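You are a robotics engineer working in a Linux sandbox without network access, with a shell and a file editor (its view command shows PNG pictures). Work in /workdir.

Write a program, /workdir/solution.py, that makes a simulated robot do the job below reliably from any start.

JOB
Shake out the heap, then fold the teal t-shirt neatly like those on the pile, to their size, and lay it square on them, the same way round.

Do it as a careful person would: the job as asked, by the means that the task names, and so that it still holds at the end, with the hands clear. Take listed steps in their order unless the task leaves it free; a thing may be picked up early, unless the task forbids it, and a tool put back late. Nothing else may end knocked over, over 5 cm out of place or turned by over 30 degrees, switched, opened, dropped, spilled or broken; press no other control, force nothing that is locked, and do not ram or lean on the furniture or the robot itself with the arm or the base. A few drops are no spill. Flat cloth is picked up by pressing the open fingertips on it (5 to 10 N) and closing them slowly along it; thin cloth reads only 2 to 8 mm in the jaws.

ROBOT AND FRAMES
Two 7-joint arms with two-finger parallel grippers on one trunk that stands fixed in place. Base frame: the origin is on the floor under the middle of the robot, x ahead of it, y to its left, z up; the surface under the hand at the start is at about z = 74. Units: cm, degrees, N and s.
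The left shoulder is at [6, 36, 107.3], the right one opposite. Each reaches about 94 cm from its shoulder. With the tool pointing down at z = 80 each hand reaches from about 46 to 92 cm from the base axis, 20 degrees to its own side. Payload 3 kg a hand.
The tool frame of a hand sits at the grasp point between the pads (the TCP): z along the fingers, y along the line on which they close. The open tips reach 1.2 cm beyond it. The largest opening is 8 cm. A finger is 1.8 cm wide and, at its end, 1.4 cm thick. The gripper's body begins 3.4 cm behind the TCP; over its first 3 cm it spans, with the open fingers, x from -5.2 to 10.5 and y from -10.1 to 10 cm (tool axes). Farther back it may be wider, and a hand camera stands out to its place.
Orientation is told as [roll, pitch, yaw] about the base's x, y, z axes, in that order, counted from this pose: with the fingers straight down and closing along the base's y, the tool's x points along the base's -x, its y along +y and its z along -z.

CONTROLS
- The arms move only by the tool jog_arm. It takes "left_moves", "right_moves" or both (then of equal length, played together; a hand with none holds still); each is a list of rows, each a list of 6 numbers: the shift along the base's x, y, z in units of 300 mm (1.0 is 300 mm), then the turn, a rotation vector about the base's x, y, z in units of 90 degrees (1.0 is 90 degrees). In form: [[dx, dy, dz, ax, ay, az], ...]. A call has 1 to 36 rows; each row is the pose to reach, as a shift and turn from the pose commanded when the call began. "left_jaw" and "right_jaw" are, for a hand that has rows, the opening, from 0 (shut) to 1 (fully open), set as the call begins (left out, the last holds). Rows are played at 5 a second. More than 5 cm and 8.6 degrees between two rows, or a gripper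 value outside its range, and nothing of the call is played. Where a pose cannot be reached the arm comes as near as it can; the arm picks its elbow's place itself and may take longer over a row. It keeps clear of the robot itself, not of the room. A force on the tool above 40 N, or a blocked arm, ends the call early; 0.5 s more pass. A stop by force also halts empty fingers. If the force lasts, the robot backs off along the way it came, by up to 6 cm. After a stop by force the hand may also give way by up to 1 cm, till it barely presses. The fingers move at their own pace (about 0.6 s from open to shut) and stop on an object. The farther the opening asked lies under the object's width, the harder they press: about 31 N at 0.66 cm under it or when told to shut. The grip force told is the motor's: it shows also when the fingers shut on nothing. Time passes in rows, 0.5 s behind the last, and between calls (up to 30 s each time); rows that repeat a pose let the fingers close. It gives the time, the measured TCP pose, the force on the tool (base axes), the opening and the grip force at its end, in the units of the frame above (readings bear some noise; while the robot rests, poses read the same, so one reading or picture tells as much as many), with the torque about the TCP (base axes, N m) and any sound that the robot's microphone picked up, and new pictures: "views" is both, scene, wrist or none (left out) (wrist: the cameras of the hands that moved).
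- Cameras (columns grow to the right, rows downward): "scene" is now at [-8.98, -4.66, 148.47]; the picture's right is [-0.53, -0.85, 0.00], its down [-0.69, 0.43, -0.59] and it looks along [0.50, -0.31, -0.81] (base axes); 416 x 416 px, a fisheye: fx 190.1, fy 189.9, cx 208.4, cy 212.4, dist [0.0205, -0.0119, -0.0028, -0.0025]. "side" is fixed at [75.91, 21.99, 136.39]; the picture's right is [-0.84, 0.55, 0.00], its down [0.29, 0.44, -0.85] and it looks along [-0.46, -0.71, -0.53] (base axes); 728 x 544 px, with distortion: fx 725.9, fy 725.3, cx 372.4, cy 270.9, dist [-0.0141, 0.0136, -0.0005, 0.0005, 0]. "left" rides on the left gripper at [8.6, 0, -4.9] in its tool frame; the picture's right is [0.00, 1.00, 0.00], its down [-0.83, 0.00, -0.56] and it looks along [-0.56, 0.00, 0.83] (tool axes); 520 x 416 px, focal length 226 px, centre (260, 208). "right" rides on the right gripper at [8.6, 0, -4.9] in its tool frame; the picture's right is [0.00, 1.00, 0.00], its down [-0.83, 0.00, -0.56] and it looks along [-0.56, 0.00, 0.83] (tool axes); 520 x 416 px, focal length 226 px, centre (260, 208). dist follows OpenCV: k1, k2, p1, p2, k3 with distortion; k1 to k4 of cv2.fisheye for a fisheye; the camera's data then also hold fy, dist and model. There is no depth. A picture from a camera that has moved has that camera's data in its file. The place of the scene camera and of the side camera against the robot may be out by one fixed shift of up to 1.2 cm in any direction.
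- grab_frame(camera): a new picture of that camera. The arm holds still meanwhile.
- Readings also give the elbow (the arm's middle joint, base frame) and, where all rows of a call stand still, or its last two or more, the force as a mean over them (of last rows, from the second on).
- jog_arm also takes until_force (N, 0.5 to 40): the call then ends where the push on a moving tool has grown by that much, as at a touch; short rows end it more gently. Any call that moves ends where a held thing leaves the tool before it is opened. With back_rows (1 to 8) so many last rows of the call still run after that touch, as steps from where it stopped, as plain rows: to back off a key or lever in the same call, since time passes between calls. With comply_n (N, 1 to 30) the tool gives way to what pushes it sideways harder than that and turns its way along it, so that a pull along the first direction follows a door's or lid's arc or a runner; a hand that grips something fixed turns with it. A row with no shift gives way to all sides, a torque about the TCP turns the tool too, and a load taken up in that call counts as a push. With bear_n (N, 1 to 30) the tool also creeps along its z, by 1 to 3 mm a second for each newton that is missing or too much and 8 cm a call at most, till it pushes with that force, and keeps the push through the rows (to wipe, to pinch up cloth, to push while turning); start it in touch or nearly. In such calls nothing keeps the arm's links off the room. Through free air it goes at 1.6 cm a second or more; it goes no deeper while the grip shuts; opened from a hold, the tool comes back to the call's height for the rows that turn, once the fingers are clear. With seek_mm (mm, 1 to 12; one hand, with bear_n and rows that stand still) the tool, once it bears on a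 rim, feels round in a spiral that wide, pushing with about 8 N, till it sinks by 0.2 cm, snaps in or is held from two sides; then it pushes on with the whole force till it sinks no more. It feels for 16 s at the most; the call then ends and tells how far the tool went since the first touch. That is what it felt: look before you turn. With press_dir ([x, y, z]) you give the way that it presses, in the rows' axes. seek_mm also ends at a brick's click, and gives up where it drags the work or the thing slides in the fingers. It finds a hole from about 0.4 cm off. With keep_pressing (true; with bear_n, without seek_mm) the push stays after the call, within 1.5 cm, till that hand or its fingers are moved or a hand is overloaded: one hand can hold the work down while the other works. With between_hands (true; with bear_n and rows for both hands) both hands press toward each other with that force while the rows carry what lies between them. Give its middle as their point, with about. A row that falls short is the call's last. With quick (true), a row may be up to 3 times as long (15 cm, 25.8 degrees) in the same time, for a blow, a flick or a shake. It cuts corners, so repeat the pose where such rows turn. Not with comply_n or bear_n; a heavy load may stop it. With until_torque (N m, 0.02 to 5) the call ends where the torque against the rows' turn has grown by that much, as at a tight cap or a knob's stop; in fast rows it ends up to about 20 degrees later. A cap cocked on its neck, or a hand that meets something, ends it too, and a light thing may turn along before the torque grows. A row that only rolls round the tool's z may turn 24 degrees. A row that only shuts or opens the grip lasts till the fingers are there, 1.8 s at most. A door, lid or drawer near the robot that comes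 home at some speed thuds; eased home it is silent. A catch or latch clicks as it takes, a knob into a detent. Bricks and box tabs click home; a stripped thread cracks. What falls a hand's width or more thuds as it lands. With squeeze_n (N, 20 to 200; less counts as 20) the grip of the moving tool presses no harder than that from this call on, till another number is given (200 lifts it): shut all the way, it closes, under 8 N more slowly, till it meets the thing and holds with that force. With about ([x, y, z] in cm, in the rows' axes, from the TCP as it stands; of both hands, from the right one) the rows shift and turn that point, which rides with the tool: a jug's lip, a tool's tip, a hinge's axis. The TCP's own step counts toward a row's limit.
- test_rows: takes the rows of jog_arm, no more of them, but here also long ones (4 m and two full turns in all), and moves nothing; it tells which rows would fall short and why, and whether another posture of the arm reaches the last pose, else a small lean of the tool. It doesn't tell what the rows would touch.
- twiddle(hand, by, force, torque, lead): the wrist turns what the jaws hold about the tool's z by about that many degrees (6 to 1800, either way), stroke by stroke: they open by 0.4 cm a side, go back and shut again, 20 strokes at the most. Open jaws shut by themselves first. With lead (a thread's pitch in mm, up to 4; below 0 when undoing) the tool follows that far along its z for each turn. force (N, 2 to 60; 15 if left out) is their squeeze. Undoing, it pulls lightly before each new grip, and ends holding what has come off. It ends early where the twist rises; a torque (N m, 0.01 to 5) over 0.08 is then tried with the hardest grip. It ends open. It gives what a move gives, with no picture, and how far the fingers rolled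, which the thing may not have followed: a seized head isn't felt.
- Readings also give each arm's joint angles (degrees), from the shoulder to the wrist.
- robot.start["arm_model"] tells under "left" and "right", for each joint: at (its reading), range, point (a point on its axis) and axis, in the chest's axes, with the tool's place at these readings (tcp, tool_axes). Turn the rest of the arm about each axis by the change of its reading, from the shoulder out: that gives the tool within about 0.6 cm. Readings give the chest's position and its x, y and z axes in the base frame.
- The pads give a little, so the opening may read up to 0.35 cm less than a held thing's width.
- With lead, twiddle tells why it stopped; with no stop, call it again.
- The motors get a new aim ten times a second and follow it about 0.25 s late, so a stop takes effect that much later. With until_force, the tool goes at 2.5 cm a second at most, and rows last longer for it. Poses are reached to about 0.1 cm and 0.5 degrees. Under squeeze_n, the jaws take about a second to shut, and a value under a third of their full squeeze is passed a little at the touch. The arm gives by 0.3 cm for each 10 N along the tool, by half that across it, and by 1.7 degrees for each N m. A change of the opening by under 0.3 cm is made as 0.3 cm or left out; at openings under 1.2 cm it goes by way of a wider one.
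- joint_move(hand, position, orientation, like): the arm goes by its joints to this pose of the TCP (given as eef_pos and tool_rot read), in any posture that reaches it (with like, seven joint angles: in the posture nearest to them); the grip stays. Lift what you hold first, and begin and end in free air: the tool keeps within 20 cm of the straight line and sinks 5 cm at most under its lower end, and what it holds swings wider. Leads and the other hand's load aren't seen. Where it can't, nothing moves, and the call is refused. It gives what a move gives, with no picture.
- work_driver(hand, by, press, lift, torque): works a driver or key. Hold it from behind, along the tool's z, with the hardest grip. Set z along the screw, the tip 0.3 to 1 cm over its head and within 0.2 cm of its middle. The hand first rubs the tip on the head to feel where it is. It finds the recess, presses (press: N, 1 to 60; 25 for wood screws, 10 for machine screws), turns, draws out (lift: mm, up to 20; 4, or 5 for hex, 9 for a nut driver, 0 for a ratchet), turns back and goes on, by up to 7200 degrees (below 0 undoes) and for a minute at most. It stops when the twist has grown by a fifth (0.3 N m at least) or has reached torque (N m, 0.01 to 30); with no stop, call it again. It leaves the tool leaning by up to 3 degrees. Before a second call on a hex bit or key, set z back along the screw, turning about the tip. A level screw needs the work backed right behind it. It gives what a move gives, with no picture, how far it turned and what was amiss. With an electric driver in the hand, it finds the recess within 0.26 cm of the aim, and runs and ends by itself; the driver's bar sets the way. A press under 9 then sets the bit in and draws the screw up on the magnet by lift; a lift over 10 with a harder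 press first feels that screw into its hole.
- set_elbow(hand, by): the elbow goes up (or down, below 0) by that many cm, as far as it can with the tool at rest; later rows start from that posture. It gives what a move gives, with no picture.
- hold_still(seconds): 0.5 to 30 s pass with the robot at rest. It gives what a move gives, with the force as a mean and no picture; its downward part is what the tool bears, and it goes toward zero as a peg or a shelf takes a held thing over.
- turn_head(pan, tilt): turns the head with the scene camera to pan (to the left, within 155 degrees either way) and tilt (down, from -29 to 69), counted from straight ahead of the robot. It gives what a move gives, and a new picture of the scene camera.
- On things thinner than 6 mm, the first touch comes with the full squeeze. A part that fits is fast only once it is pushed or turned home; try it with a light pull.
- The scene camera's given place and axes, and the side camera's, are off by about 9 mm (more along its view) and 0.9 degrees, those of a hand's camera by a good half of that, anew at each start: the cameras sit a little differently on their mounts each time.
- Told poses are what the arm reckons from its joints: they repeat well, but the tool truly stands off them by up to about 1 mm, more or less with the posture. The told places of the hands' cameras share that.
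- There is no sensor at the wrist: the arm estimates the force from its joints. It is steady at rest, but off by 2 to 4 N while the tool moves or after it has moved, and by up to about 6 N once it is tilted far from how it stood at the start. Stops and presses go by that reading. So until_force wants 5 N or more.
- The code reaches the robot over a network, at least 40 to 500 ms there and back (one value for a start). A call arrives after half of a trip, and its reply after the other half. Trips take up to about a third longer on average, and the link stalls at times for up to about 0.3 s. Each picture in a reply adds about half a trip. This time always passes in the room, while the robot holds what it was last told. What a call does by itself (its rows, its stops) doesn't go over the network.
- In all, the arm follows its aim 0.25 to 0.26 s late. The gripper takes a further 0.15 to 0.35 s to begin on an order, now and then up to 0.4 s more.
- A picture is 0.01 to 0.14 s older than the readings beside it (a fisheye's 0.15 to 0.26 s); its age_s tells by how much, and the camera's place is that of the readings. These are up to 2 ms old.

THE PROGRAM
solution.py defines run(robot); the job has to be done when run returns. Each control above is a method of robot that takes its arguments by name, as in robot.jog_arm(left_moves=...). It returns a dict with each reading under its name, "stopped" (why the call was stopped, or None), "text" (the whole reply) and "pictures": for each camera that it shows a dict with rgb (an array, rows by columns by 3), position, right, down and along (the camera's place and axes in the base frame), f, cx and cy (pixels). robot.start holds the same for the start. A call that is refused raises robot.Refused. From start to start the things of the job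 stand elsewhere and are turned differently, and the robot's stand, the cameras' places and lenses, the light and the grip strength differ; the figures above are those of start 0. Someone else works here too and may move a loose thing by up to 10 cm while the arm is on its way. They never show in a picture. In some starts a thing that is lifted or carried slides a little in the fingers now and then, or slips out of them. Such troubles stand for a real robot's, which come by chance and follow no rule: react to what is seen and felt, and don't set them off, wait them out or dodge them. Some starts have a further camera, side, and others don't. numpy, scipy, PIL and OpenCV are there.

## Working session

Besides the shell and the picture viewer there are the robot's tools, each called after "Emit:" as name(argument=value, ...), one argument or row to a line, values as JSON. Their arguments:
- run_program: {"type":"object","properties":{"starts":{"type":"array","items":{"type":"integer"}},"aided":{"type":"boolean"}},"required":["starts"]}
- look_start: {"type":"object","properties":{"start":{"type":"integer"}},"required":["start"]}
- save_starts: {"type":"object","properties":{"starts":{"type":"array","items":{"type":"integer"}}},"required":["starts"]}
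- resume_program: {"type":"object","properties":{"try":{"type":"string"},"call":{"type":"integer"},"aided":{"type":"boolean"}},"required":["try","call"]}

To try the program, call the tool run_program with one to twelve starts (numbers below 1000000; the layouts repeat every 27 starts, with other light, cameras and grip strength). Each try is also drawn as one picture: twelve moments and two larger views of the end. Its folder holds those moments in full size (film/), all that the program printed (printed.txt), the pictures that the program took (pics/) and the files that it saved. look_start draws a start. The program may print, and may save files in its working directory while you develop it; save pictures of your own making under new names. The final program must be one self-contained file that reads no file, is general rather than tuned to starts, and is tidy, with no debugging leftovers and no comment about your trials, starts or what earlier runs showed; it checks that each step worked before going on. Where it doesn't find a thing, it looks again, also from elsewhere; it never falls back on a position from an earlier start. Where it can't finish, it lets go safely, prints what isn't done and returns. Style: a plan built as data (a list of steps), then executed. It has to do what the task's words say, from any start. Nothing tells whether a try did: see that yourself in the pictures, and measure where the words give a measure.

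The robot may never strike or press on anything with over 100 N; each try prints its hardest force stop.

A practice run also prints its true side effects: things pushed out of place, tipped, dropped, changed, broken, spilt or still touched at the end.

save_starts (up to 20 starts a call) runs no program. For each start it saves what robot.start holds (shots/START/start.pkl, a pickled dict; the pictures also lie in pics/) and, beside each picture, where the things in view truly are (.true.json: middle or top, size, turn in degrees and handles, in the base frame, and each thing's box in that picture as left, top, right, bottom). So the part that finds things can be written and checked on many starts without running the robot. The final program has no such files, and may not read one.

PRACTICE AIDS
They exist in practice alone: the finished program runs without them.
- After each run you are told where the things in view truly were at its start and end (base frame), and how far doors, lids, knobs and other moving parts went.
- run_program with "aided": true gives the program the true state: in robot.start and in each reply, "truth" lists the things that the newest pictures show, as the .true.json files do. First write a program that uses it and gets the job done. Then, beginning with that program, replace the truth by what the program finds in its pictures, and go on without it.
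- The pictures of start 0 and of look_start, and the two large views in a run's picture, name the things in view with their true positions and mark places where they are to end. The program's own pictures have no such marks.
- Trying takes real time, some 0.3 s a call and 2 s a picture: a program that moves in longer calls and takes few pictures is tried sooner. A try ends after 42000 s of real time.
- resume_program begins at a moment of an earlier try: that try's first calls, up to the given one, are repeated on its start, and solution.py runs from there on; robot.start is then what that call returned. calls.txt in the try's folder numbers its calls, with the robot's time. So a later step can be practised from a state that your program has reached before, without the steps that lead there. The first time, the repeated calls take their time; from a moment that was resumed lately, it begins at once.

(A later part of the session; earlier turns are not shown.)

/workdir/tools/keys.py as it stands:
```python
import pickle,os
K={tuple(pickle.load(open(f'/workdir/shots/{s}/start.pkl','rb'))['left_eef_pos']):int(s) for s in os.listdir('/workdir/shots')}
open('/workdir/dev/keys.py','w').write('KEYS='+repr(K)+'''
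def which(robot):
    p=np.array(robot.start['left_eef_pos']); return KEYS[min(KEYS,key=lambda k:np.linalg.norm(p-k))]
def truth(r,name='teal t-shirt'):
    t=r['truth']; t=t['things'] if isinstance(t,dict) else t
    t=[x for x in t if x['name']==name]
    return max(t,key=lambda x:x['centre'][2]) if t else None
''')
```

```bash
cd /workdir; sed -n 420,760p dev/main.py
```

```text
    reach = distance(HANG_AXIS, camera.position[:2])
    forward = at(unit(HANG_AXIS - camera.position[:2]), 0)
    across, up = np.meshgrid(np.arange(-24, 24, 0.2), np.arange(-0.2 * reach, reach, 0.2))
    rays = reach * forward + across[..., None] * np.cross([0, 0, 1], forward) + up[..., None] * [0, 0, 1]
    mask = camera.sample(shaded_cloth(camera.rgb).astype(np.float32), camera.position + rays) > 0.5
    mask = ndimage.binary_opening(ndimage.binary_closing(mask, iterations=2), iterations=2)
    mask = largest_part(mask, up > 0.25 * reach)
    if mask.sum() < 500:
        return []
    lowest = np.where(mask.any(0), mask.argmax(0), len(mask))
    tips = []
    for column in find_peaks(-ndimage.gaussian_filter1d(lowest.astype(float), 2), prominence=7)[0]:
        row = min(lowest[max(column - 3, 0):column + 4].min(), len(mask) - 1)
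        labels = ndimage.label(mask[row:row + 10])[0]
        if labels[:, column].any():
            middle = np.nonzero(labels == labels[:, column].max())[1].mean()
            tips.append(unit(rays[row, round(middle)]))
    return tips


def locate_lowest_tip(first, second):
    """The lowest tip of the hanging cloth, from two pictures; None if they show none."""
    rays = hanging_tips(second)
    if not rays:
        return None
    ray = min(rays, key=lambda tip: tip[2])
    axis = distance(HANG_AXIS, second.position[:2]) / np.linalg.norm(ray[:2])
    gap, reach = 2.5, axis - 5
    for other in hanging_tips(first):
        lengths = np.linalg.lstsq(np.c_[ray, -other], first.position - second.position, rcond=None)[0]
        apart = distance(second.position + lengths[0] * ray, first.position + lengths[1] * other)
        if apart < gap and abs(lengths[0] - axis) < 14:
            gap, reach = apart, lengths[0]
    return second.position + reach * ray


# ---------------------------------------------------------------- moving

class Arms:
    """The robot, with its latest readings and pictures."""

    def __init__(self, robot):
        self.robot, self.readings, self.cameras = robot, robot.start, {}
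        self.camera_errors = {hand: np.zeros(3) for hand in HANDS}

    def call(self, control, **arguments):
        self.readings = getattr(self.robot, control)(**arguments)
        pictures = self.readings.get("pictures") or {}
        self.cameras = {hand: Camera(pictures[hand], self.camera_errors[hand]) for hand in HANDS if hand in pictures}

    def position(self, hand):
        return np.array(self.readings[hand + "_eef_pos"], float)

    def pose(self, hand):
        turn = Rotation.from_euler("xyz", self.readings[hand + "_tool_rot"], degrees=True)
        return self.position(hand), turn.as_matrix() @ TOOL_DOWN

    def holds(self, hand):
        return CLOTH_IN_JAWS[0] < self.readings[hand + "_opening"] < CLOTH_IN_JAWS[1]

    def span(self):
        return distance(self.position("left"), self.position("right"))

    def clear_elbow(self):
        """Raises the right elbow if it has swung over towards the left arm."""
        base = SHOULDER["right"][:2]
        arm = Frame(base, heading_of(self.position("right")[:2] - base))
        if arm.local(self.readings["right_elbow"][:2])[1] > 4.5:
            self.call("set_elbow", hand="right", by=15)

    def unwind(self, hand, position, tilt):
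        """Takes an empty hand to a place by its joints, into the posture that it began in."""
        try:
            self.call("joint_move", hand=hand, position=list(map(float, position)), orientation=[0, tilt, 0],
                      like=list(self.robot.start[hand + "_joint angles"]))
        except self.robot.Refused as refusal:
            print(f"The {hand} arm keeps its posture: {refusal}")

    def jog(self, rows, jaw, options):
        """Plays poses for one or both hands in one call."""
        arguments = dict(options)
        for hand, poses in rows.items():
            position, rotation = self.pose(hand)
            arguments[hand + "_moves"] = [[*map(float, (place - position) / 30),
                                           *map(float, turn_between(rotation, turn) / 90)]
                                          for place, turn in poses]
            if max(map(step_between, [(position, rotation)] + poses, poses)) > 4.9:
                arguments["quick"] = True
            if jaw is not None:
                arguments[hand + "_jaw"] = jaw
        self.call("jog_arm", **arguments)

    def follow(self, rows, jaw, options):
        """Plays poses, goes on where a row fell short, and checks that no hold was lost."""
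        holding = [hand for hand in rows if self.holds(hand) and jaw is None]
        by_feel = "bear_n" in options or "until_force" in options
        shortfalls = 0
        while True:
            count = len(next(iter(rows.values())))
            played = min(count, 36)
            self.jog({hand: poses[:played] for hand, poses in rows.items()}, jaw, options)
            if any(not self.holds(hand) for hand in holding):
                raise Setback("the shirt slipped out of the fingers")
            if by_feel:
                return
            if self.readings.get("stopped"):
                raise Setback(f"the arm was stopped ({self.readings['stopped']})")
            off = np.max([[step_between(self.pose(hand), pose) for pose in poses[:played]]
                          for hand, poses in rows.items()], axis=0)
            if off[-1] < 2.5 and played == count:
                return
            if off[-1] >= 2.5:
                shortfalls += 1
                if shortfalls > 5:
                    raise Setback("an arm cannot reach where it should go")
                self.clear_elbow()
                played = min(int(off.argmin()) + 1, count - 1)
            rest = Motion(self, *rows).to(speed=8, ramp=1, **{hand: poses[played] for hand, poses in rows.items()})
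            rows = {hand: rest.poses[hand][1:] + poses[played + 1:] for hand, poses in rows.items()}


def step_between(start, end, degrees_per_cm=1.72):
    """The length of a step between two poses, be it a shift or a turn."""
    return max(distance(start[0], end[0]), np.linalg.norm(turn_between(start[1], end[1])) / degrees_per_cm)


def eased(hand, position, rotation):
    """Leans the hand where its wrist would come too near to its own shoulder."""
    for _ in range(40):
        fingers = rotation[:, 2]
        wrist = position - 20.7 * fingers - SHOULDER[hand]
        axis = np.cross(wrist, fingers)
        if math.hypot(wrist @ fingers, np.linalg.norm(axis) - 8.8) >= 23:
            break
        rotation = Rotation.from_rotvec(0.02 * unit(axis)).as_matrix() @ rotation
    return position, rotation


class Motion:
    """A chain of poses, one a row, for one hand or both."""

    def __init__(self, arms, *hands):
        self.arms = arms
        self.poses = {hand: [arms.pose(hand)] for hand in hands or HANDS}

    def to(self, speed=11, ramp=2.5, **targets):
        """Goes through one pose or a list of them for each hand; a rotation of None is kept.

        The speed is in cm a row. It builds up and dies down over `ramp` rows, which leaves
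        hanging cloth at rest if that is the time of one swing.
        """
        targets = {hand: way if isinstance(way, list) else [way] for hand, way in targets.items()}
        legs = max(map(len, targets.values()))
        ways = {}
        for hand, poses in self.poses.items():
            way = ways[hand] = [poses[-1]]
            for position, rotation in targets.get(hand, []):
                way.append((np.array(position, float), way[-1][1] if rotation is None else rotation))
            way += [way[-1]] * (legs + 1 - len(way))
        lengths = [max(1e-3, *(step_between(way[i], way[i + 1], 2 if speed > 4.8 else 1.7) for way in ways.values()))
                   for i in range(legs)]
        run = np.r_[0, np.cumsum(lengths)]
        count = math.ceil(run[-1] / speed)
        window = np.clip(ramp - np.arange(math.ceil(ramp)), 0, 1) / ramp
        marks = np.clip(np.arange(1, count + len(window))[:, None] - np.arange(len(window)), 0, count)
        marks = marks / count * run[-1]
        for hand, way in ways.items():
            positions = [np.interp(marks, run, column) @ window for column in np.transpose([p for p, _ in way])]
            rotations = Slerp(run, Rotation.from_matrix([r for _, r in way]))(np.minimum(marks @ window, run[-1]))
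            self.poses[hand] += zip(np.transpose(positions), rotations.as_matrix())
        return self

    def through(self, *stations, **pace):
        """Goes through stations that each give a pose for every hand."""
        return self.to(**{hand: [station[hand] for station in stations] for hand in self.poses}, **pace)

    def rise(self, height, **pace):
        return self.to(**{hand: (poses[-1][0] + [0, 0, height], None) for hand, poses in self.poses.items()}, **pace)

    def back(self, length, **pace):
        """Draws the fingers back along themselves."""
        return self.to(**{hand: (poses[-1][0] - length * poses[-1][1][:, 2], None)
                          for hand, poses in self.poses.items()}, **pace)

    def shake(self, height):
        for poses in self.poses.values():
            position, rotation = poses[-1]
            poses += [(position + [0, 0, height], rotation), (position, rotation)] * 2
        return self

    def wait(self, rows):
        for poses in self.poses.values():
            poses += [poses[-1]] * rows
        return self

    def play(self, jaw=None, **options):
        rows = {hand: [eased(hand, *pose) for pose in poses[1:]] for hand, poses in self.poses.items()}
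        self.arms.follow(rows, jaw, options)


# ---------------------------------------------------------------- handling cloth

LOOK_TILT = 15
LOOK_DOWN = aim(0, -LOOK_TILT)
LEFT_PARKED = ([40, 24, 116], LOOK_DOWN)


def pinch(arms, poses, centre=None, unsure=0.0, enough=lambda hand: True):
    """Pinches up cloth with each hand at its pose, which is given on the cloth's surface.

    Where the surface may be higher by `unsure`, the fingers feel their way down from there.
    A hand that comes up empty, or at first without `enough`, spreads the cloth again and has
    another go: harder, and nearer to the `centre` of the cloth or to the other hand.
    """
    def above(height):
        return {hand: (poses[hand][0] + [0, 0, FINGERTIP + unsure + height], poses[hand][1]) for hand in hands}

    hands = list(poses)
    if centre is None:
        centre = (poses["left"][0] + poses["right"][0])[:2] / 2
    Motion(arms, *hands).through(above(9)).through(above(1.1), speed=4, ramp=2).wait(1).play(jaw=1)
    for attempt, force in enumerate((8, 9, 10)):
        Motion(arms, *hands).wait(8 + round(3 * unsure)).play(bear_n=force)
        Motion(arms, *hands).wait(1).play(jaw=0, bear_n=force)
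        hands = [hand for hand in poses if not arms.holds(hand) or not (attempt or enough(hand))]
        if not hands:
            return
        poses = {hand: (place + at(INWARD * unit(centre - place[:2]), 0), turn)
                 for hand, (place, turn) in poses.items()}
        Motion(arms, *hands).wait(6).play(jaw=1, bear_n=force)
        retreat = Motion(arms, *hands).rise(2.5, speed=2, ramp=1)
        retreat.through(above(2.5), above(1.1), speed=3, ramp=1).play()
    raise Setback("the fingers did not get hold of the cloth")


def tauten(arms, most, force):
    """Draws the hands apart till the cloth between them is taut, and gives their distance."""
    if most > 0.5:
        goal = arms.position("right") + most * unit(arms.position("right") - arms.position("left"))
        Motion(arms, "right").to(speed=0.5, ramp=1, right=(goal, None)).play(until_force=force)
    return arms.span()


def let_go(arms, *hands, back):
    """Opens the hands a little and draws them out of the cloth."""
    return Motion(arms, *hands).wait(3).back(back, speed=4 if back < 6 else 11)


def look_down(arms, motion, **places):
    """Ends a motion with the hands' cameras above some places, and takes their pictures."""
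    motion.to(**{hand: (place, LOOK_DOWN) for hand, place in places.items()}).wait(1).play(jaw=0.45, views="wrist")
    return arms.cameras


def search(arms, hand, places, locate, camera=None):
    """Looks for something in a picture at hand, then from each of the places; None if in vain."""
    found = locate(camera) if camera else None
    for place in places:
        if found:
            break
        found = locate(look_down(arms, Motion(arms, hand), **{hand: place})[hand])
    return found


def find_chest(arms, camera, planned):
    """The collar's frame of the shirt that was just laid down, and whether it lies face up."""
    found = search(arms, "right", [at(planned.point(-6, -12), 120)],
                   lambda picture: locate_chest(picture, planned), camera)
    if not found:
        raise Setback("the shirt does not lie flat")
    return found


def hang_pose(height):
    azimuth, tilt = np.interp(height, [145, 166], [70, 80]), np.interp(height, [112, 145, 166], [0, 55, 80])
    return at(HANG_AXIS, height), grip(np.interp(height, [112, 145], [80, azimuth]), azimuth, tilt)


def watch_pose(azimuth):
    """Where the left hand looks at the lower end of the hanging shirt."""
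    return at(HANG_AXIS - 27 * along(azimuth), 100), aim(azimuth, 60)


def put_down(arms):
    """The left hand draws what it holds off the pile, lowers it and lets go."""
    if arms.position("right")[1] > -60:
        look_down(arms, Motion(arms, "right").rise(8), right=[48, -72, 124])
    height = np.clip(arms.position("left")[2], 92, 125)
    way = [([40, -34, height], aim(-70, 40)), ([40, -38, 86], None)]
    Motion(arms, "left").to(speed=7, left=way).play()
    let_go(arms, "left", back=7).to(left=LEFT_PARKED).play(jaw=0.45)


def pick_up(job):
    """Pinches the shirt where it sticks out most; if it lies wholly on the pile, by the collar."""
    arms, pile = job.arms, job.pile
    tips = search(arms, "right", [[54, -50, 122], [50, -78, 130], [48, -40, 134]],
                  lambda camera: locate_tips(TopView(camera, TABLE + 0.7, pile), pile))
    if tips:
        tip = tips[job.missed_tips % len(tips)]
        pose, centre = (at(tip.origin, TABLE), grip((tip.heading + 30) % 180 - 30)), tip.point(-10, 0)
    elif job.near_pile:
        pose, centre = (at(pile.point(pile.length / 2 - 3.8, -5.5), PILE_TOP), grip(pile.heading)), pile.origin
    else:
        raise Setback("the shirt is nowhere to be seen")
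    try:
        pinch(arms, {"right": pose}, centre, unsure=5.5)
    except Setback:
        job.missed_tips += 1
        raise


def cross_line(pile):
    """Where the spread shirt's middle is to lie: just clear of the pile, in reach of both hands."""
    frame = Frame([max(62, pile.origin[0] + 3), 0], SPREAD_HEADING)
    corners = [pile.point(end * pile.length / 2, -pile.width / 2) for end in (-1, 1)]
    return Frame(frame.point(frame.local(corners)[:, 0].max() + SPREAD_GAP, 0), SPREAD_HEADING)


def lay_sideways(job, span):
    """Hangs the shirt by one side, shakes it and lays it down, moving away from the robot.

    The hands begin at a hem corner (left) and a shoulder (right), `span` apart on the cloth.
    This turns over a shirt that was taken by its near side.
    """
    arms, pile = job.arms, job.pile
    line = cross_line(pile)
    shoulder = pile.length + SHOULDER_HOLD[0]
    hem, side = 2 * HALF_BODY - 4, HALF_BODY + SHOULDER_HOLD[1] - TUCK

    def station(out_left, out_right, up_left=0, up_right=0, lean=20):
        left, right = hem - out_left + up_left, side - out_right + up_right
        run = math.sqrt(span ** 2 - (left - right) ** 2 - (out_left - out_right) ** 2)
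        places = line.point(shoulder - run, out_left - HALF_BODY), line.point(shoulder, out_right - HALF_BODY)
        return {"left": (at(places[0], TABLE + left), grip(line.heading, -40, lean)),
                "right": (at(places[1], TABLE + right), grip(line.heading + 10, -35, lean))}

    lifted = {"left": ([38, -27, 106], grip(-75, -65, 40)), "right": ([54, -68, 102], grip(-60))}
    clear_of_pile = {"left": ([43, -33, 124], grip(-80, -65, 45)), "right": ([48, -80, 124], grip(-75, -35, 20))}
    hang = Motion(arms).through(lifted, clear_of_pile, station(14, 10, 26, 25)).shake(9)
    hang.through(station(-2, -13, 15, 3), ramp=CALM).play()
```

```bash
cd /workdir; sed -n 760,1090p dev/main.py
```

```text
    hang.through(station(-2, -13, 15, 3), ramp=CALM).play()
    span = tauten(arms, 5, 5) - 0.3
    Motion(arms).through(station(-3, -3, 1), station(33, 33, 1, lean=25), station(38, 39.5, 3, 3, lean=28),
                         speed=4, ramp=3).wait(1).play()
    cameras = look_down(arms, let_go(arms, back=6), left=LEFT_PARKED[0], right=at(line.point(22, -6), 124))
    return cameras["right"], Frame(line.point(pile.length + 1, 0), line.heading)


def side_station(place, height, heading, span, leans):
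    """Both hands on a side fold, given by its middle and the heading of the collar."""
    return {hand: (at(place - SIDE[hand] * span / 2 * along(heading), height),
                   tilted(grip(heading), heading + 90, lean)) for hand, lean in zip(HANDS, leans)}


def hover(job, span, rest=0):
    """The side fold high over the pile's right edge, with `rest` degrees still to turn."""
    pile = job.pile
    place = pile.point(job.hold, pile.width / 2 + OVERSHOOT - 25)
    return side_station(place, 129, pile.heading - rest, span, np.multiply((-30, 25), 1 - rest / 70))


# ---------------------------------------------------------------- the steps

class Job:
    """What is known so far."""

    def __init__(self, robot):
        self.arms = Arms(robot)
        self.pile = self.first_pile = self.collar = self.fold = self.hold = None
        self.missed_tips = 0
        self.near_pile = False


def find_pile(job):
    arms = job.arms
    cameras = look_down(arms, Motion(arms).rise(4), left=[46, -3, 120], right=[52, -52, 124])
    job.pile = search(arms, "left", [[44, 8, 130], [54, -12, 124]], locate_pile, cameras["left"])
    job.pile = job.pile or locate_pile(cameras["right"])
    if job.pile is None:
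        raise Setback("the pile is nowhere to be seen")


def measure_pile(job):
    """Views the pile with the right hand turned two ways, which also shows the cameras' errors."""
    arms, rough, overview = job.arms, job.pile, job.arms.cameras["left"]
    Motion(arms, "left").to(left=LEFT_PARKED).play(jaw=1)
    cameras, yaw = [], 170
    for turn in (0, yaw):
        pose = at(rough.origin + 3 * along(turn), 120), aim(turn, -LOOK_TILT)
        Motion(arms, "right").to(right=pose).wait(1).play(jaw=1, views="wrist")
        cameras.append(arms.cameras["right"])
    Motion(arms, "right").to(right=([54, -40, 122], aim(yaw / 2, -LOOK_TILT))).play()
    piles = [locate_pile(camera) for camera in cameras]
    if None in piles or distance(piles[0].origin, piles[1].origin) > 4.5:
        raise Setback("the two views of the pile do not agree")
    error = np.linalg.solve(np.eye(2) - Frame((0, 0), yaw).axes.T, piles[0].origin - piles[1].origin)
    arms.camera_errors["right"] = cameras[0].axes @ at(error, 0)
    heading, width, length = np.mean([(pile.heading, pile.width, pile.length) for pile in piles], axis=0)
    motif = redness(cameras[0].chart(Frame(piles[0].origin, heading).square(11), PILE_TOP))
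    job.pile = job.first_pile = Pile(piles[0].origin - error, heading, width, length, motif)
    seen = locate_print(overview, job.pile, PILE_TOP)
    if seen and distance(seen.origin, job.pile.origin) < 2.5:
        arms.camera_errors["left"] = overview.axes @ at(seen.origin - job.pile.origin, 0)


def hang_up(job):
    """Gets the shirt hanging from the right hand alone, whichever hand holds it now."""
    arms = job.arms
    if not arms.holds("right"):
        if arms.holds("left"):
            put_down(arms)
        pick_up(job)
    elif arms.holds("left"):
        let_go(arms, "left", back=8).to(left=LEFT_PARKED).play(jaw=1)
    start = arms.position("right")
    way = [(start + [0, 0, 12], None)] if start[2] < 100 else []
    way += [hang_pose(height) for height in (112, 145) if height > start[2]] + [hang_pose(166)]
    aside = [LEFT_PARKED] * (len(way) - 1) + [([54, 4, 110], grip(-60))]
    Motion(arms).to(right=way, left=aside).wait(1).play(views="wrist")
    job.pile = relocate_pile(arms.cameras["left"], job.pile)


def catch_corner(job):
    """The left hand takes the lowest tip, which is a corner of the shirt."""
    arms, misses = job.arms, 0
    for _ in range(7):
        cameras = []
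        for azimuth in (-138, -110):
            Motion(arms, "left").to(left=watch_pose(azimuth)).wait(1).play(jaw=1, views="wrist")
            cameras.append(arms.cameras["left"])
        if not arms.holds("right"):
            raise Setback("the shirt slipped out of the fingers")
        tip, height = locate_lowest_tip(*cameras), arms.position("right")[2]
        excess = 18 if tip is None else tip[2] - CATCH_HEIGHT
        if excess > 7 and height > 128:
            Motion(arms, "right").to(ramp=CALM, right=hang_pose(max(height - excess, 126))).play()
        elif tip is not None:
            azimuth = np.clip(heading_of(tip - cameras[1].position), -130, -105)
            goal, forward = tip + [0, 0, 3.8 + 0.5 * misses], at(along(azimuth), 0)
            reach = Motion(arms, "left").to(ramp=2, left=(goal - 12 * forward, aim(azimuth, 85)))
            reach.to(speed=4.5, ramp=2, left=(goal + (1.5, 0, 3)[misses % 3] * forward, None)).play()
            Motion(arms, "left").wait(1).play(jaw=0)
            if arms.holds("left"):
                return
            misses += 1
            let_go(arms, "left", back=13).play(jaw=1)
    raise Setback("the left hand did not catch the lowest corner")


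def shake_out(job):
    """Stretches the shirt between the hands, shakes it and lays it down towards the robot."""
    arms = job.arms
    span = arms.span() - 0.5
    start = (arms.position("left") + arms.position("right")) / 2
    middle = -18 - span / 2
    azimuth = heading_of(arms.pose("left")[1][:, 2])

    def swung(share):
        centre = start + (np.array([50, middle + 4, 130]) - start) * share
        half = (span / 2 - math.sin(math.pi * share)) * np.r_[0, -along(90 - 90 * share)[0], along(90 - 90 * share)[1]]
        return {"left": (centre - half, aim(azimuth + (-80 - azimuth) * share ** 2, 85 - 40 * share)),
                "right": (centre + half, aim(80 - 80 * share, 80 - 35 * share))}

    def level(x, height):
        return {"left": ([x, middle + span / 2, height], aim(-65, 40)),
                "right": ([x, middle - span / 2, height], aim(-20, 40))}

    Motion(arms).through(*map(swung, np.linspace(0.2, 1, 5))).shake(10).through(level(66, 126), ramp=CALM).play()
    Motion(arms).through(level(36, 92), speed=4.7, ramp=4).play()
    camera = look_down(arms, let_go(arms, "right", back=8), right=[48, -66, 122])["right"]
    arms.clear_elbow()
    if span < 62:
        raise Setback("the shirt was not held by two opposite corners")
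    job.collar = search(arms, "right", [[54, -58, 126]], lambda picture: locate_shoulder(picture, job.pile), camera)
    if job.collar is None:
        raise Setback("no shoulder lies flat")


def spread(job):
    """Lays the shirt out, and turns it over till it lies face up."""
    arms = job.arms
    shoulder = at(job.collar.point(*SHOULDER_HOLD), TABLE), grip(job.collar.heading + 12)
    pinch(arms, {"right": shoulder}, job.collar.point(-30, 10))
    job.near_pile = True
    for _ in range(3):
        camera, planned = lay_sideways(job, BODY_LENGTH + SHOULDER_HOLD[0] - 6.4)
        job.collar, face_up = find_chest(arms, camera, planned)
        if face_up:
            return
        hem = job.collar.point(7.8 - BODY_LENGTH, 4 - HALF_BODY)
        shoulder = job.collar.point(SHOULDER_HOLD[0], -SHOULDER_HOLD[1])
        pinch(arms, {"left": (at(hem, TABLE), grip(job.collar.heading)),
                     "right": (at(shoulder, TABLE), grip(job.collar.heading - 12))},
              job.collar.point(-BODY_LENGTH / 2, 0), unsure=4.5)
    raise Setback("the shirt does not come to lie face up")


def fold_across(job):
    """Lifts the shirt across its middle till the hem hangs free, and lays it back over the hem."""
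    arms, collar, pile = job.arms, job.collar, job.pile
    places = {hand: collar.point(-pile.length - CROSS_ALLOWANCE[hand], CROSS_HOLD[hand]) for hand in HANDS}
    strain = {"left": np.clip(distance(places["left"], SHOULDER["left"][:2]) - 76, 0, 7), "right": 0}
    pinch(arms, {hand: (at(places[hand], TABLE + 0.3),
                        aim(collar.heading + 90 - 4 * strain[hand], 12 + 1.6 * strain[hand])) for hand in HANDS})
    line = cross_line(pile)
    line = Frame(line.point(-CROSS_SHIFT, line.local(collar.point(-pile.length, 0))[1]), line.heading)

    def station(ahead, height, leans, apart):
        return {hand: (at(line.point(ahead, CROSS_HOLD[hand] - SIDE[hand] * apart), height),
                       tilted(aim(line.heading + 90, 12), line.heading, lean)) for hand, lean in zip(HANDS, leans)}

    drop = BODY_LENGTH - pile.length - TUCK - 1
    Motion(arms).through(station(drop + 1, TABLE + drop + 4.5, (40, -25), 0.7), speed=5, ramp=3).wait(3).play()
    Motion(arms).through(station(drop - 2, TABLE + drop - 1, (35, -25), 0.7),
                         station(-CROSS_DRAG, PILE_TOP + 3.5, (10, -10), 0.3), speed=3.5, ramp=3).wait(1).play()
    fold = line.point(-CROSS_DRAG - 1.5, 0)
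    planned = Frame(fold + (pile.length - 1.5) * line.ahead, line.heading)
    retreat = let_go(arms, back=5).rise(6)
    camera = look_down(arms, retreat, left=[36, 14, 110], right=at(planned.point(-12, 3), 120))["right"]
    collar, face_up = find_chest(arms, camera, planned)
    if not face_up or distance(collar.origin, planned.origin) > 6:
        raise Setback("the chest did not stay flat")
    job.collar, job.fold = Frame(collar.origin, heading_of(collar.origin - fold)), fold


def lift_by_side(job):
    """Pinches the shirt along its near fold line and hangs it over the pile, that side doubled back."""
    arms, pile, collar = job.arms, job.pile, job.collar
    half, length = pile.width / 2 + SIDE_ALLOWANCE, distance(collar.origin, job.fold)
    holds = {"left": at(collar.point(SIDE_HOLD["left"] - length, -half), PILE_TOP + 0.4),
             "right": at(collar.point(-SIDE_HOLD["right"], -half), TABLE + 0.3)}
    pinch(arms, {hand: (holds[hand], grip(collar.heading)) for hand in HANDS},
          enough=lambda hand: hand == "left" or arms.readings["right_opening"] > ALL_LAYERS)
    span = arms.span() + STRETCH
    start = (arms.position("left") + arms.position("right"))[:2] / 2
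    job.hold = collar.local(start)[0] + length / 2 + 0.3
    lift = Motion(arms).through(side_station(start + [9, 2], 100, collar.heading, span, (0, 0)),
                                side_station(start + [8, 10], 127, collar.heading + 25, span, (0, 10)), speed=8)
    lift.shake(7).through(*(hover(job, span, rest) for rest in (40, 20, 0)), speed=7, ramp=CALM)
    lift.wait(2).play(views="wrist")
    job.pile = relocate_pile(arms.cameras["left"], pile)
    if job.pile is not pile:
        Motion(arms).through(hover(job, span), speed=3, ramp=CALM).wait(2).play()


def lay_on_pile(job):
    """Lays the far side down first, moving to the left, and brings the chest back over it."""
    arms, pile, span = job.arms, job.pile, job.arms.span()
    half, chest = pile.width / 2, pile.width - TUCK

    def station(left, up, leans, slack=0):
        return side_station(pile.point(job.hold, left), PILE_TOP + up, pile.heading, span - slack, leans)

    Motion(arms).through(station(half + OVERSHOOT, chest + 0.5, (-10, 25)), speed=3.5, ramp=CALM).play()
    arc = [station(half - chest / 2, 0.72 * chest, (-10, 25)), station(3 - half, 6.6, (20, 40)),
           station(2.2 - half, 3.2, (20, 40), STRETCH)]
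    Motion(arms).through(*arc, speed=3.5, ramp=3).wait(1).play()


def release(job):
    look_down(job.arms, let_go(job.arms, back=5).rise(8), left=[32, 24, 112], right=at(job.pile.origin + [2, -2], 110))


def smooth(job):
    """Pats the folded edges flat, from one shoulder round to the other."""
    arms, pile = job.arms, job.pile
    marks = np.linspace(pile.length / 2 - 8, 3.5 - pile.length / 2, 4)
    side = [(ahead, pile.width / 2 - PAT_INSET) for ahead in marks]
    spots = [(ahead, -left) for ahead, left in side] + [(marks[-1], 0)] + side[::-1]
    pats = Motion(arms, "right").to(right=(at(pile.point(*spots[0]), PILE_TOP + 12), grip(pile.heading + 90)))
    stroke = 7 - PAT_HEIGHT - FINGERTIP
    for spot in spots:
        pats.to(speed=4.5, ramp=1, right=(at(pile.point(*spot), PILE_TOP + 7), None))
        pats.rise(-stroke, speed=2.2, ramp=1.5).wait(1).play(jaw=0.45)
        pats = Motion(arms, "right").rise(stroke, speed=4.5, ramp=1)
    pats.play()


def inspect(job):
    """Checks that the shirt lies on the pile face up, square, within its edges and smooth."""
    arms, pile = job.arms, job.pile
    shirt = search(arms, "right", [at(pile.origin + [2, -2], 118), at(pile.origin + [6, -6], 124)],
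                   lambda camera: locate_print(camera, pile, FOLDED_TOP))
    if shirt is None:
        raise Setback("the chest does not show on top, the same way round as on the pile")
    if abs(pile.local(shirt.origin)[1]) > MOST_ASKEW[0] or abs(shirt.heading - pile.heading) > MOST_ASKEW[1]:
        raise Setback("the shirt lies askew")
    cloth, creases = survey_top(arms.cameras["right"], pile)
    overhang = np.minimum(pile.overhang(cloth), job.first_pile.overhang(cloth)).max()
    if overhang > MOST_OVERHANG:
        raise Setback(f"the shirt overhangs the pile by {overhang:.1f} cm")
    if creases > MOST_CREASED:
        raise Setback("the shirt is creased")


# ---------------------------------------------------------------- the plan

Step = namedtuple("Step", "words action fallback")

PLAN = [
    Step("find the pile", find_pile, fallback=find_pile),
    Step("measure the pile", measure_pile, fallback=find_pile),
    Step("hang the shirt from the right hand", hang_up, fallback=hang_up),
    Step("catch its lowest corner", catch_corner, fallback=hang_up),
    Step("shake it out", shake_out, fallback=hang_up),
    Step("spread it face up", spread, fallback=hang_up),
    Step("fold its hem under", fold_across, fallback=hang_up),
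    Step("lift it by one side", lift_by_side, fallback=hang_up),
    Step("lay it on the pile with its sides folded under", lay_on_pile, fallback=hang_up),
    Step("let go of it", release, fallback=release),
    Step("pat it smooth", smooth, fallback=inspect),
    Step("check that it lies neatly", inspect, fallback=hang_up),
]


def regroup(job):
    """Lifts the empty hands clear and straightens their arms, for a fresh start."""
    arms = job.arms
    for hand, place in (("left", LEFT_PARKED[0]), ("right", [48, -68, 122])):
        if not arms.holds(hand) and distance(arms.position(hand), place) > 5:
            if arms.position(hand)[2] < 100:
                Motion(arms, hand).wait(2).rise(14).play(jaw=1)
            arms.unwind(hand, place, LOOK_TILT)


def give_up(job):
    """Lowers whatever is held onto the table, lets go and lifts the hands clear."""
    arms = job.arms
    holding = [hand for hand in HANDS if arms.holds(hand)]
    low = {"left": ([44, -22, 88], aim(-70, 40)), "right": ([50, -62, 88], grip(0))}
    motions = [lambda: Motion(arms, *holding).through(low, speed=6).play()] if holding else []
    for hand in HANDS:
        if hand in holding or arms.position(hand)[2] < 100:
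            motions.append(lambda hand=hand: let_go(arms, hand, back=6).rise(12).play(jaw=1))
    for motion in motions:
        try:
            motion()
        except (Setback, arms.robot.Refused) as trouble:
            print(f"While letting go: {trouble}")


def run(robot):
    job, began = Job(robot), time.time()
    actions = [step.action for step in PLAN]
    index = setbacks = 0
    troubled = False
    while index < len(PLAN):
        step = PLAN[index]
        try:
            if troubled:
                troubled = False
                regroup(job)
            step.action(job)
            index += 1
        except (Setback, robot.Refused) as trouble:
            print(f"Trying to {step.words}: {trouble}.")
            setbacks += 1
            finish = (time.time() - began) * (1 + ONE_GO / max(job.arms.readings["t"], ONE_GO))
            if setbacks > MAX_SETBACKS or finish > MAX_SECONDS:
                give_up(job)
                print("Not done: " + "; ".join(left.words for left in PLAN[index:]) + ".")
                return
            index, troubled = actions.index(step.fallback), True
    print("The shirt lies folded on the pile.")
```

```bash
cd /workdir; diff dev/main_033.py dev/main_034.py; cat dev/v3.py; cat dev/wrap.py; cat dev/keys.py
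```

```text
27a28
> INWARD = 1.8                    # how far a pinch that failed moves onto the cloth
65,66d65
< REDO_HOLD = (12.5, -8, 0)
< 
69d67
< MORE_PATS = []
76,77c74,76
< MAX_SETBACKS = 10
< MAX_SECONDS = 26000
---
> MAX_SETBACKS = 12
> ONE_GO = 200                    # seconds on the robot's clock that a fresh start takes
> MAX_SECONDS = 38000             # of real time
184a184,187
> def channels(rgb):
>     return np.moveaxis(cv2.GaussianBlur(rgb.astype(np.float32), (0, 0), 1.0), -1, 0)
> 
> 
187c190
<     red, green, _ = np.moveaxis(cv2.GaussianBlur(rgb.astype(np.float32), (0, 0), 1.0), -1, 0)
---
>     red, green, _ = channels(rgb)
192c195
<     _, green, blue = np.moveaxis(cv2.GaussianBlur(rgb.astype(np.float32), (0, 0), 1.0), -1, 0)
---
>     _, green, blue = channels(rgb)
195a199,204
> def shaded_cloth(rgb):
>     """Cloth that is seen from below, where its folds are all but black."""
>     red, green, blue = channels(rgb)
>     return is_teal(rgb, 0.4) | ((green < 10) & (red < 0.6 * green + 0.5) & (blue < green + 3))
> 
> 
295c304
< def locate_collar(view, corners, anchor, expected, radius):
---
> def locate_collar(view, corners, anchor, expected, radius, worst):
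304c313
<     return Shape(corners).fit(view, poses, 0.5)
---
>     return Shape(corners).fit(view, poses, worst)
311c320
<     return locate_collar(view, [*edge, *UNDER_ARM], edge[-1], Frame([48, -75], -52), 22)
---
>     return locate_collar(view, [*edge, *UNDER_ARM], edge[-1], Frame([48, -75], -52), radius=22, worst=0.3)
370c379,383
<     """Where the cloth sticks out, farthest first, as frames on it that head outwards."""
---
>     """Where the cloth sticks out, farthest first, as frames on it that head outwards.
> 
>     Of cloth that is drawn out into a rope only the flaps count, since lifting one unwraps it.
>     The bunched tip of a heap is taken near its end; flat cloth needs room for both fingers.
>     """
373,374c386,391
<     middle = view.grid[view.mask].mean(0)
<     outline = view.outline[pile.local(view.outline)[:, 1] < -pile.width / 2 - 5]
---
>     cells = view.grid[view.mask]
>     spreads, axes = np.linalg.eigh(np.cov(cells.T))
>     if spreads[1] > 2.2 * spreads[0]:
>         axes = axes[:, :1]
>     size = 5 if view.area < 550 else 9
>     outline = view.outline[pile.local(view.outline)[:, 1] < -pile.width / 2 - 7.5]
375a393
>     pointed = 1 - ndimage.gaussian_filter(view.mask.astype(float), 3 * PER_CM)
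378,379c396,398
<         tip = outline[np.linalg.norm(outline - middle, axis=1).argmax()]
<         root = view.grid[view.mask & (np.linalg.norm(view.grid - tip, axis=-1) < 5)].mean(0)
---
>         reach = np.linalg.norm((outline - cells.mean(0)) @ axes, axis=1)
>         tip = outline[(reach * view.read(pointed, outline)).argmax()]
>         root = cells[np.linalg.norm(cells - tip, axis=1) < size].mean(0)
388c407
<     collar = locate_collar(view, top_edge(-14, 11), (-TOP_EDGE[1][0], 0), planned, 14)
---
>     collar = locate_collar(view, top_edge(-14, 11), (-TOP_EDGE[1][0], 0), planned, radius=14, worst=0.5)
392,394c411,415
<     if middle is None:
<         return collar, False
<     return Frame(collar.origin, heading_of(collar.origin - middle)), True
---
>     if middle is not None:
>         collar = Frame(collar.origin, heading_of(collar.origin - middle))
>     if view.outside([collar.point(-29, -18), collar.point(-29, 14)]).max() > 0:
>         return None
>     return collar, middle is not None
403c424
<     mask = camera.sample(is_teal(camera.rgb, 0.4).astype(np.float32), camera.position + rays) > 0.5
---
>     mask = camera.sample(shaded_cloth(camera.rgb).astype(np.float32), camera.position + rays) > 0.5
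512c533
<                 if shortfalls > 3:
---
>                 if shortfalls > 5:
606,607c627,628
< def pinch(arms, poses, inward=0.0, enough=lambda hand: True):
<     """Pinches up flat cloth with each hand at its pose, which is given on the cloth's surface.
---
> def pinch(arms, poses, centre=None, unsure=0.0, enough=lambda hand: True):
>     """Pinches up cloth with each hand at its pose, which is given on the cloth's surface.
608a630
>     Where the surface may be higher by `unsure`, the fingers feel their way down from there.
610c632
<     another go: harder, and nearer to the other hand by `inward`.
---
>     another go: harder, and nearer to the `centre` of the cloth or to the other hand.
613c635
<         return {hand: (poses[hand][0] + [0, 0, FINGERTIP + height], poses[hand][1]) for hand in hands}
---
>         return {hand: (poses[hand][0] + [0, 0, FINGERTIP + unsure + height], poses[hand][1]) for hand in hands}
615a638,639
>     if centre is None:
>         centre = (poses["left"][0] + poses["right"][0])[:2] / 2
617,618c641,642
<     for attempt, force in enumerate((8, 10, 12)):
<         Motion(arms, *hands).wait(8).play(bear_n=force)
---
>     for attempt, force in enumerate((8, 9, 10)):
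>         Motion(arms, *hands).wait(8 + round(3 * unsure)).play(bear_n=force)
623,625c647,648
<         if inward:
<             between = unit(poses["left"][0] - poses["right"][0])
<             poses = {hand: (place - SIDE[hand] * inward * between, turn) for hand, (place, turn) in poses.items()}
---
>         poses = {hand: (place + at(INWARD * unit(centre - place[:2]), 0), turn)
>                  for hand, (place, turn) in poses.items()}
627c650,651
<         Motion(arms, *hands).rise(2.5, speed=2, ramp=1).through(above(2.5), above(1.1), speed=3, ramp=1).play()
---
>         retreat = Motion(arms, *hands).rise(2.5, speed=2, ramp=1)
>         retreat.through(above(2.5), above(1.1), speed=3, ramp=1).play()
679,681c703,704
< def hand_over(job):
<     """Passes what the left hand holds to the right hand, by way of the top of the pile."""
<     arms, spot = job.arms, job.pile.point(-3, -2)
---
> def put_down(arms):
>     """The left hand draws what it holds off the pile, lowers it and lets go."""
683,687c706,709
<         look_down(arms, Motion(arms, "right").rise(8), right=[48, -68, 122])
<     slanted = aim(-70, 40)
<     height = min(arms.position("left")[2], 125)
<     Motion(arms, "left").to(speed=7, left=[([40, -34, height], slanted), ([40, -34, 92], None),
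<                                            (at(spot, 86), None), (at(spot, PILE_TOP + 2.5), None)]).play()
---
>         look_down(arms, Motion(arms, "right").rise(8), right=[48, -72, 124])
>     height = np.clip(arms.position("left")[2], 92, 125)
>     way = [([40, -34, height], aim(-70, 40)), ([40, -38, 86], None)]
>     Motion(arms, "left").to(speed=7, left=way).play()
689,690d710
<     trail = heading_of(spot - [40, -40])
<     pinch(arms, {"right": (at(spot - 2.5 * along(trail), PILE_TOP + 0.3), grip(trail))})
694c714
<     """Pinches the shirt where it sticks out most; if it lies wholly on the pile, there."""
---
>     """Pinches the shirt where it sticks out most; if it lies wholly on the pile, by the collar."""
700c720
<         pose = at(tip.origin, TABLE), grip((tip.heading + 30) % 180 - 30)
---
>         pose, centre = (at(tip.origin, TABLE), grip((tip.heading + 30) % 180 - 30)), tip.point(-10, 0)
702c722
<         pose = at(pile.point(*REDO_HOLD[:2]), PILE_TOP + 2), grip(pile.heading + REDO_HOLD[2])
---
>         pose, centre = (at(pile.point(pile.length / 2 - 3.8, -5.5), PILE_TOP), grip(pile.heading)), pile.origin
706c726
<         pinch(arms, {"right": pose})
---
>         pinch(arms, {"right": pose}, centre, unsure=5.5)
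808,812c828,830
<     if arms.holds("right"):
<         let_go(arms, "left", back=8).to(left=LEFT_PARKED).play(jaw=1)
<     elif arms.holds("left"):
<         hand_over(job)
<     else:
---
>     if not arms.holds("right"):
>         if arms.holds("left"):
>             put_down(arms)
813a832,833
>     elif arms.holds("left"):
>         let_go(arms, "left", back=8).to(left=LEFT_PARKED).play(jaw=1)
881c901,902
<     pinch(arms, {"right": (at(job.collar.point(*SHOULDER_HOLD), TABLE), grip(job.collar.heading + 12))})
---
>     shoulder = at(job.collar.point(*SHOULDER_HOLD), TABLE), grip(job.collar.heading + 12)
>     pinch(arms, {"right": shoulder}, job.collar.point(-30, 10))
890,891c911,913
<         pinch(arms, {"left": (at(hem, PILE_TOP), grip(job.collar.heading)),
<                      "right": (at(shoulder, TABLE), grip(job.collar.heading - 12))}, inward=2)
---
>         pinch(arms, {"left": (at(hem, TABLE), grip(job.collar.heading)),
>                      "right": (at(shoulder, TABLE), grip(job.collar.heading - 12))},
>               job.collar.point(-BODY_LENGTH / 2, 0), unsure=4.5)
901,902c923
<                         aim(collar.heading + 90 - 4 * strain[hand], 12 + 1.6 * strain[hand])) for hand in HANDS},
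<           inward=1.5)
---
>                         aim(collar.heading + 90 - 4 * strain[hand], 12 + 1.6 * strain[hand])) for hand in HANDS})
930c951
<     pinch(arms, {hand: (holds[hand], grip(collar.heading)) for hand in HANDS}, inward=1.8,
---
>     pinch(arms, {hand: (holds[hand], grip(collar.heading)) for hand in HANDS},
956c977,980
<     look_down(arms, let_go(arms, back=5).rise(8), left=[32, 24, 112], right=at(pile.origin + [2, -2], 118))
---
> 
> 
> def release(job):
>     look_down(job.arms, let_go(job.arms, back=5).rise(8), left=[32, 24, 112], right=at(job.pile.origin + [2, -2], 110))
964c988
<     spots = [(ahead, -left) for ahead, left in side] + [(marks[-1], 0)] + side[::-1] + MORE_PATS
---
>     spots = [(ahead, -left) for ahead, left in side] + [(marks[-1], 0)] + side[::-1]
971c995
<     look_down(arms, pats, right=at(pile.origin + [2, -2], 118))
---
>     pats.play()
976,977c1000,1002
<     pile, camera = job.pile, job.arms.cameras["right"]
<     shirt = locate_print(camera, pile, FOLDED_TOP)
---
>     arms, pile = job.arms, job.pile
>     shirt = search(arms, "right", [at(pile.origin + [2, -2], 118), at(pile.origin + [6, -6], 124)],
>                    lambda camera: locate_print(camera, pile, FOLDED_TOP))
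982c1007
<     cloth, creases = survey_top(camera, pile)
---
>     cloth, creases = survey_top(arms.cameras["right"], pile)
1004c1029,1030
<     Step("pat it smooth", smooth, fallback=hang_up),
---
>     Step("let go of it", release, fallback=release),
>     Step("pat it smooth", smooth, fallback=inspect),
1051c1077,1078
<             if setbacks > MAX_SETBACKS or time.time() - began > MAX_SECONDS:
---
>             finish = (time.time() - began) * (1 + ONE_GO / max(job.arms.readings["t"], ONE_GO))
>             if setbacks > MAX_SETBACKS or finish > MAX_SECONDS:
PROFILE=True; LIMIT=12500
DONE=set(); FIRST=None; FLIPS=0; HSHAKE=False; AGAIN=False; LAID=[]
def first(k):
    if k in DONE: return False
    DONE.add(k); return True
_lt=locate_tips
def locate_tips(view,pile):
    if FIRST is not None and first('t'):
        cells=view.grid[view.mask]; az,size=FIRST; tip=view.outline[(view.outline@along(az)).argmax()]
        root=cells[np.linalg.norm(cells-tip,axis=1)<size].mean(0); return [Frame(root,heading_of(tip-root))]
    return _lt(view,pile)
_lc=locate_chest
def locate_chest(camera,planned):
    r=_lc(camera,planned)
    if r and not r[1]: LAID.append('down')
    return (r[0],False) if r and FLIPS and first('f') else r
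FAULT=None
def HOOK(job,step):
    if step=='inspect' and FAULT=='redo' and first('r'): raise Setback('forced redo')
    if step=='catch_corner' and FAULT=='slip' and first('s'):
        Motion(job.arms,'right').wait(6).play(jaw=1); raise Setback('forced slip')
    if step=='hang_up' and HSHAKE: Motion(job.arms,'right').shake(-10).shake(-10).wait(2).play()
    if step=='spread' and AGAIN and not LAID: raise Setback('forced restart')
def v(az,size,sh): return dict(FIRST=(az,size),HSHAKE=sh,AGAIN=True)
VARS={7:dict(FLIPS=1),208:dict(FLIPS=1),212:dict(FAULT='redo'),204:dict(FAULT='slip',AGAIN=True),
 6:v(0,7,False),8:v(-45,6,True),11:v(180,6,False),12:v(20,9,True),14:v(-20,6,False),16:v(-160,7,True),22:v(0,16,False),25:v(150,7,True)}

# ======================= development wrapper
import sys,json,traceback
LOG=open('log.txt','w'); EXTRA=True; SAVE=True
def log(*a): print(*a,file=LOG,flush=True)
def _who():
    f=sys._getframe(2); names=[]
    while f:
        n=f.f_code.co_name
        if n not in('call','jog','follow','play','_call','_run','run','<module>','<lambda>','search','wrapped','gjog'): names.append(n)
        if n=='run': break
        f=f.f_back
    return '<'.join(names[:2])
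_call0=Arms.call
def _call(s,control,**k):
    tag=_who()+(':'+control if control!='jog_arm' else ':shut' if 0 in(k.get('left_jaw'),k.get('right_jaw')) else ':press' if 'bear_n' in k else '')
    if EXTRA and control=='jog_arm': k['views']='both' if k.get('views') or tag.split('<')[0] in('catch_corner','shake_out','lay_sideways','lift_by_side','lay_on_pile','fold_across','put_down','hang_up') else 'wrist' if ':shut' in tag or tag.startswith('smooth') or (':press' in tag and 1 in(k.get('left_jaw'),k.get('right_jaw'))) else None
    if k.get('views',1) is None: del k['views']
    t=time.time(); s.n=getattr(s,'n',0)+1
    try: _call0(s,control,**k)
    except Exception as x: log(f'#{s.n} {tag} REFUSED',x); raise
    r=s.readings
    log(f"#{s.n} {tag} t={r['t']} w={time.time()-t:.0f} {(r.get('stopped') or '')[:70]}",*(f"| {h[0]} {r[h+'_eef_pos']} F{r[h+'_wrist_force']} o{r[h+'_opening']}" for h in HANDS))
    log('      J',*(f"{r[h+'_joint angles']} e{np.round(r[h+'_elbow'])}" for h in HANDS))
    if 'short' in r['text']: log('   SHORT',[l for l in r['text'].split('\n') if 'short' in l])
    for c,p in (r.get('pictures') or {}).items() if SAVE else []:
        cv2.imwrite(f'p{s.n:03d}_{c}.png',p['rgb'][...,::-1]); json.dump({a:(np.asarray(v).tolist()) for a,v in p.items() if a!='rgb'},open(f'p{s.n:03d}_{c}.json','w'))
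    if r.get('truth') and r.get('pictures'):
        t=truth(r); s.last_truth=r
        if t: log('    T',t['own_corners'],'neck',t['neck'],'open',t['lies_open'],'top',t['top_z'],'corners',t['corners'])
        t=truth(r,'folded teal t-shirt')
        if t: log('    P',t['centre'],t['yaw'])
Arms.call=_call
def _show(v):
    if isinstance(v,Pile): return f'Pile({v.origin.round(2)},{v.heading:.1f},{v.width:.2f},{v.length:.2f})'
    if isinstance(v,Frame): return f'({v.origin.round(1)},{v.heading:.1f})'
    if isinstance(v,bool): return v
    if isinstance(v,(list,tuple)): return [_show(x) for x in v]
    return np.round(v,1) if v is not None else None
def _wrap(n):
    f=globals()[n]
    def wrapped(*a,**k):
        v=f(*a,**k); log('  >',n,_show(v)); return v
    globals()[n]=wrapped
_print=print
def print(*a,**k):
    if 'file' not in k: log('PRINT',*a)
    _print(*a,**k)
class Done(Exception): pass
T0=time.time(); LIMIT=1e9; FINISHED=[]
JOB=[]; PROFILE=False; _run=run; VARS={}; HOOK=None
def run(robot):
    try:
        k=globals()['START']=which(robot); V=VARS.get(k,{}); globals().update(V); log('start',k,V)
        for n in 'locate_pile locate_print relocate_pile locate_tips locate_collar locate_chest locate_lowest_tip tauten'.split(): _wrap(n)
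        W={}
        for i,st in enumerate(PLAN):
            def wrapped(job,f=st.action):
                log('STEP',f.__name__); JOB[:]=[job]
                if f.__name__=='hang_up' and time.time()-T0>LIMIT: raise Done()
                f(job)
                if f.__name__=='measure_pile': log('  > pile',_show(job.pile),job.arms.camera_errors['right'].round(2),job.arms.camera_errors['left'].round(2))
                if HOOK: HOOK(job,f.__name__)
                if f.__name__=='inspect': FINISHED.append(1)
            W[st.action]=wrapped
        PLAN[:]=[st._replace(action=W[st.action],fallback=W[st.fallback]) for st in PLAN]
        if EXTRA: robot.turn_head(pan=-30,tilt=40)
        _run(robot)
        if PROFILE and JOB and FINISHED: profile(JOB[0]); log('TRUTH',truth(JOB[0].arms.last_truth))
    except Done: print('practice stopped')
    except Exception: log(traceback.format_exc()); print('EXC')

def profile(job):
    arms,pile=job.arms,job.pile
    goal=(at(pile.point(0,-27),86.5),aim(90+pile.heading,45))
    Motion(arms,'right').to(right=[(goal[0]+[0,0,14],goal[1]),goal]).wait(1).play(jaw=1,views='wrist')
    Motion(arms,'right').rise(20).play()
FORCE_SIDE=False
def resumed(robot,pile,error,script):
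    try:
        job=Job(robot); job.pile=pile; job.arms.camera_errors['right']=np.array(error); log('  > pile',_show(pile),np.array(error))
        script(job)
    except Exception: log(traceback.format_exc()); print('EXC')
KEYS={(48.39, -3.53, 109.79): 219, (40.92, -4.19, 110.45): 3, (58.81, -1.34, 104.42): 212, (48.46, -2.4, 104.35): 54, (47.85, -8.25, 101.65): 23, (48.37, -3.55, 106.83): 8, (52.51, -0.1, 103.72): 5, (58.78, -0.42, 109.02): 17, (51.21, -8.75, 103.5): 202, (40.57, -6.21, 108.54): 204, (40.66, -5.63, 106.88): 26, (62.57, -1.45, 107.11): 207, (61.84, -2.24, 101.99): 27, (48.47, -2.43, 106.49): 213, (56.76, -9.65, 110.73): 21, (62.72, -0.09, 105.98): 217, (54.06, -10.0, 111.6): 9, (33.39, -3.25, 111.51): 2, (60.85, -3.89, 103.92): 210, (52.74, -10.66, 108.93): 11, (48.21, -5.36, 102.53): 25, (48.5, -1.97, 102.91): 13, (40.83, -4.19, 108.7): 6, (48.34, -2.65, 110.37): 203, (48.54, -0.8, 103.81): 211, (52.07, -0.58, 110.08): 14, (56.13, -10.51, 101.65): 19, (47.87, -7.45, 103.38): 201, (40.69, -5.3, 104.64): 205, (40.92, -3.27, 110.9): 200, (47.8, -8.42, 105.64): 24, (40.75, -5.21, 109.53): 55, (56.54, -2.4, 103.73): 218, (48.05, -6.31, 103.51): 215, (47.91, -7.39, 102.59): 208, (54.31, -3.5, 110.46): 7, (40.91, -3.75, 104.59): 0, (47.56, -9.53, 101.94): 209, (40.75, -5.53, 110.83): 22, (59.37, -3.47, 111.18): 20, (56.97, -2.31, 108.33): 10, (58.11, -0.36, 104.67): 206, (64.48, -1.58, 102.72): 18, (59.4, -3.05, 103.81): 15, (48.28, -5.23, 102.34): 216, (55.34, -3.68, 106.29): 12, (48.36, -3.41, 106.31): 16, (40.77, -5.19, 108.11): 4, (47.55, -9.5, 104.6): 214, (53.09, -10.24, 102.18): 1, (60.57, -2.98, 110.32): 28}
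def which(robot):
    p=np.array(robot.start['left_eef_pos']); return KEYS[min(KEYS,key=lambda k:np.linalg.norm(p-k))]
def truth(r,name='teal t-shirt'):
    t=r['truth']; t=t['things'] if isinstance(t,dict) else t
    t=[x for x in t if x['name']==name]
    return max(t,key=lambda x:x['centre'][2]) if t else None
```

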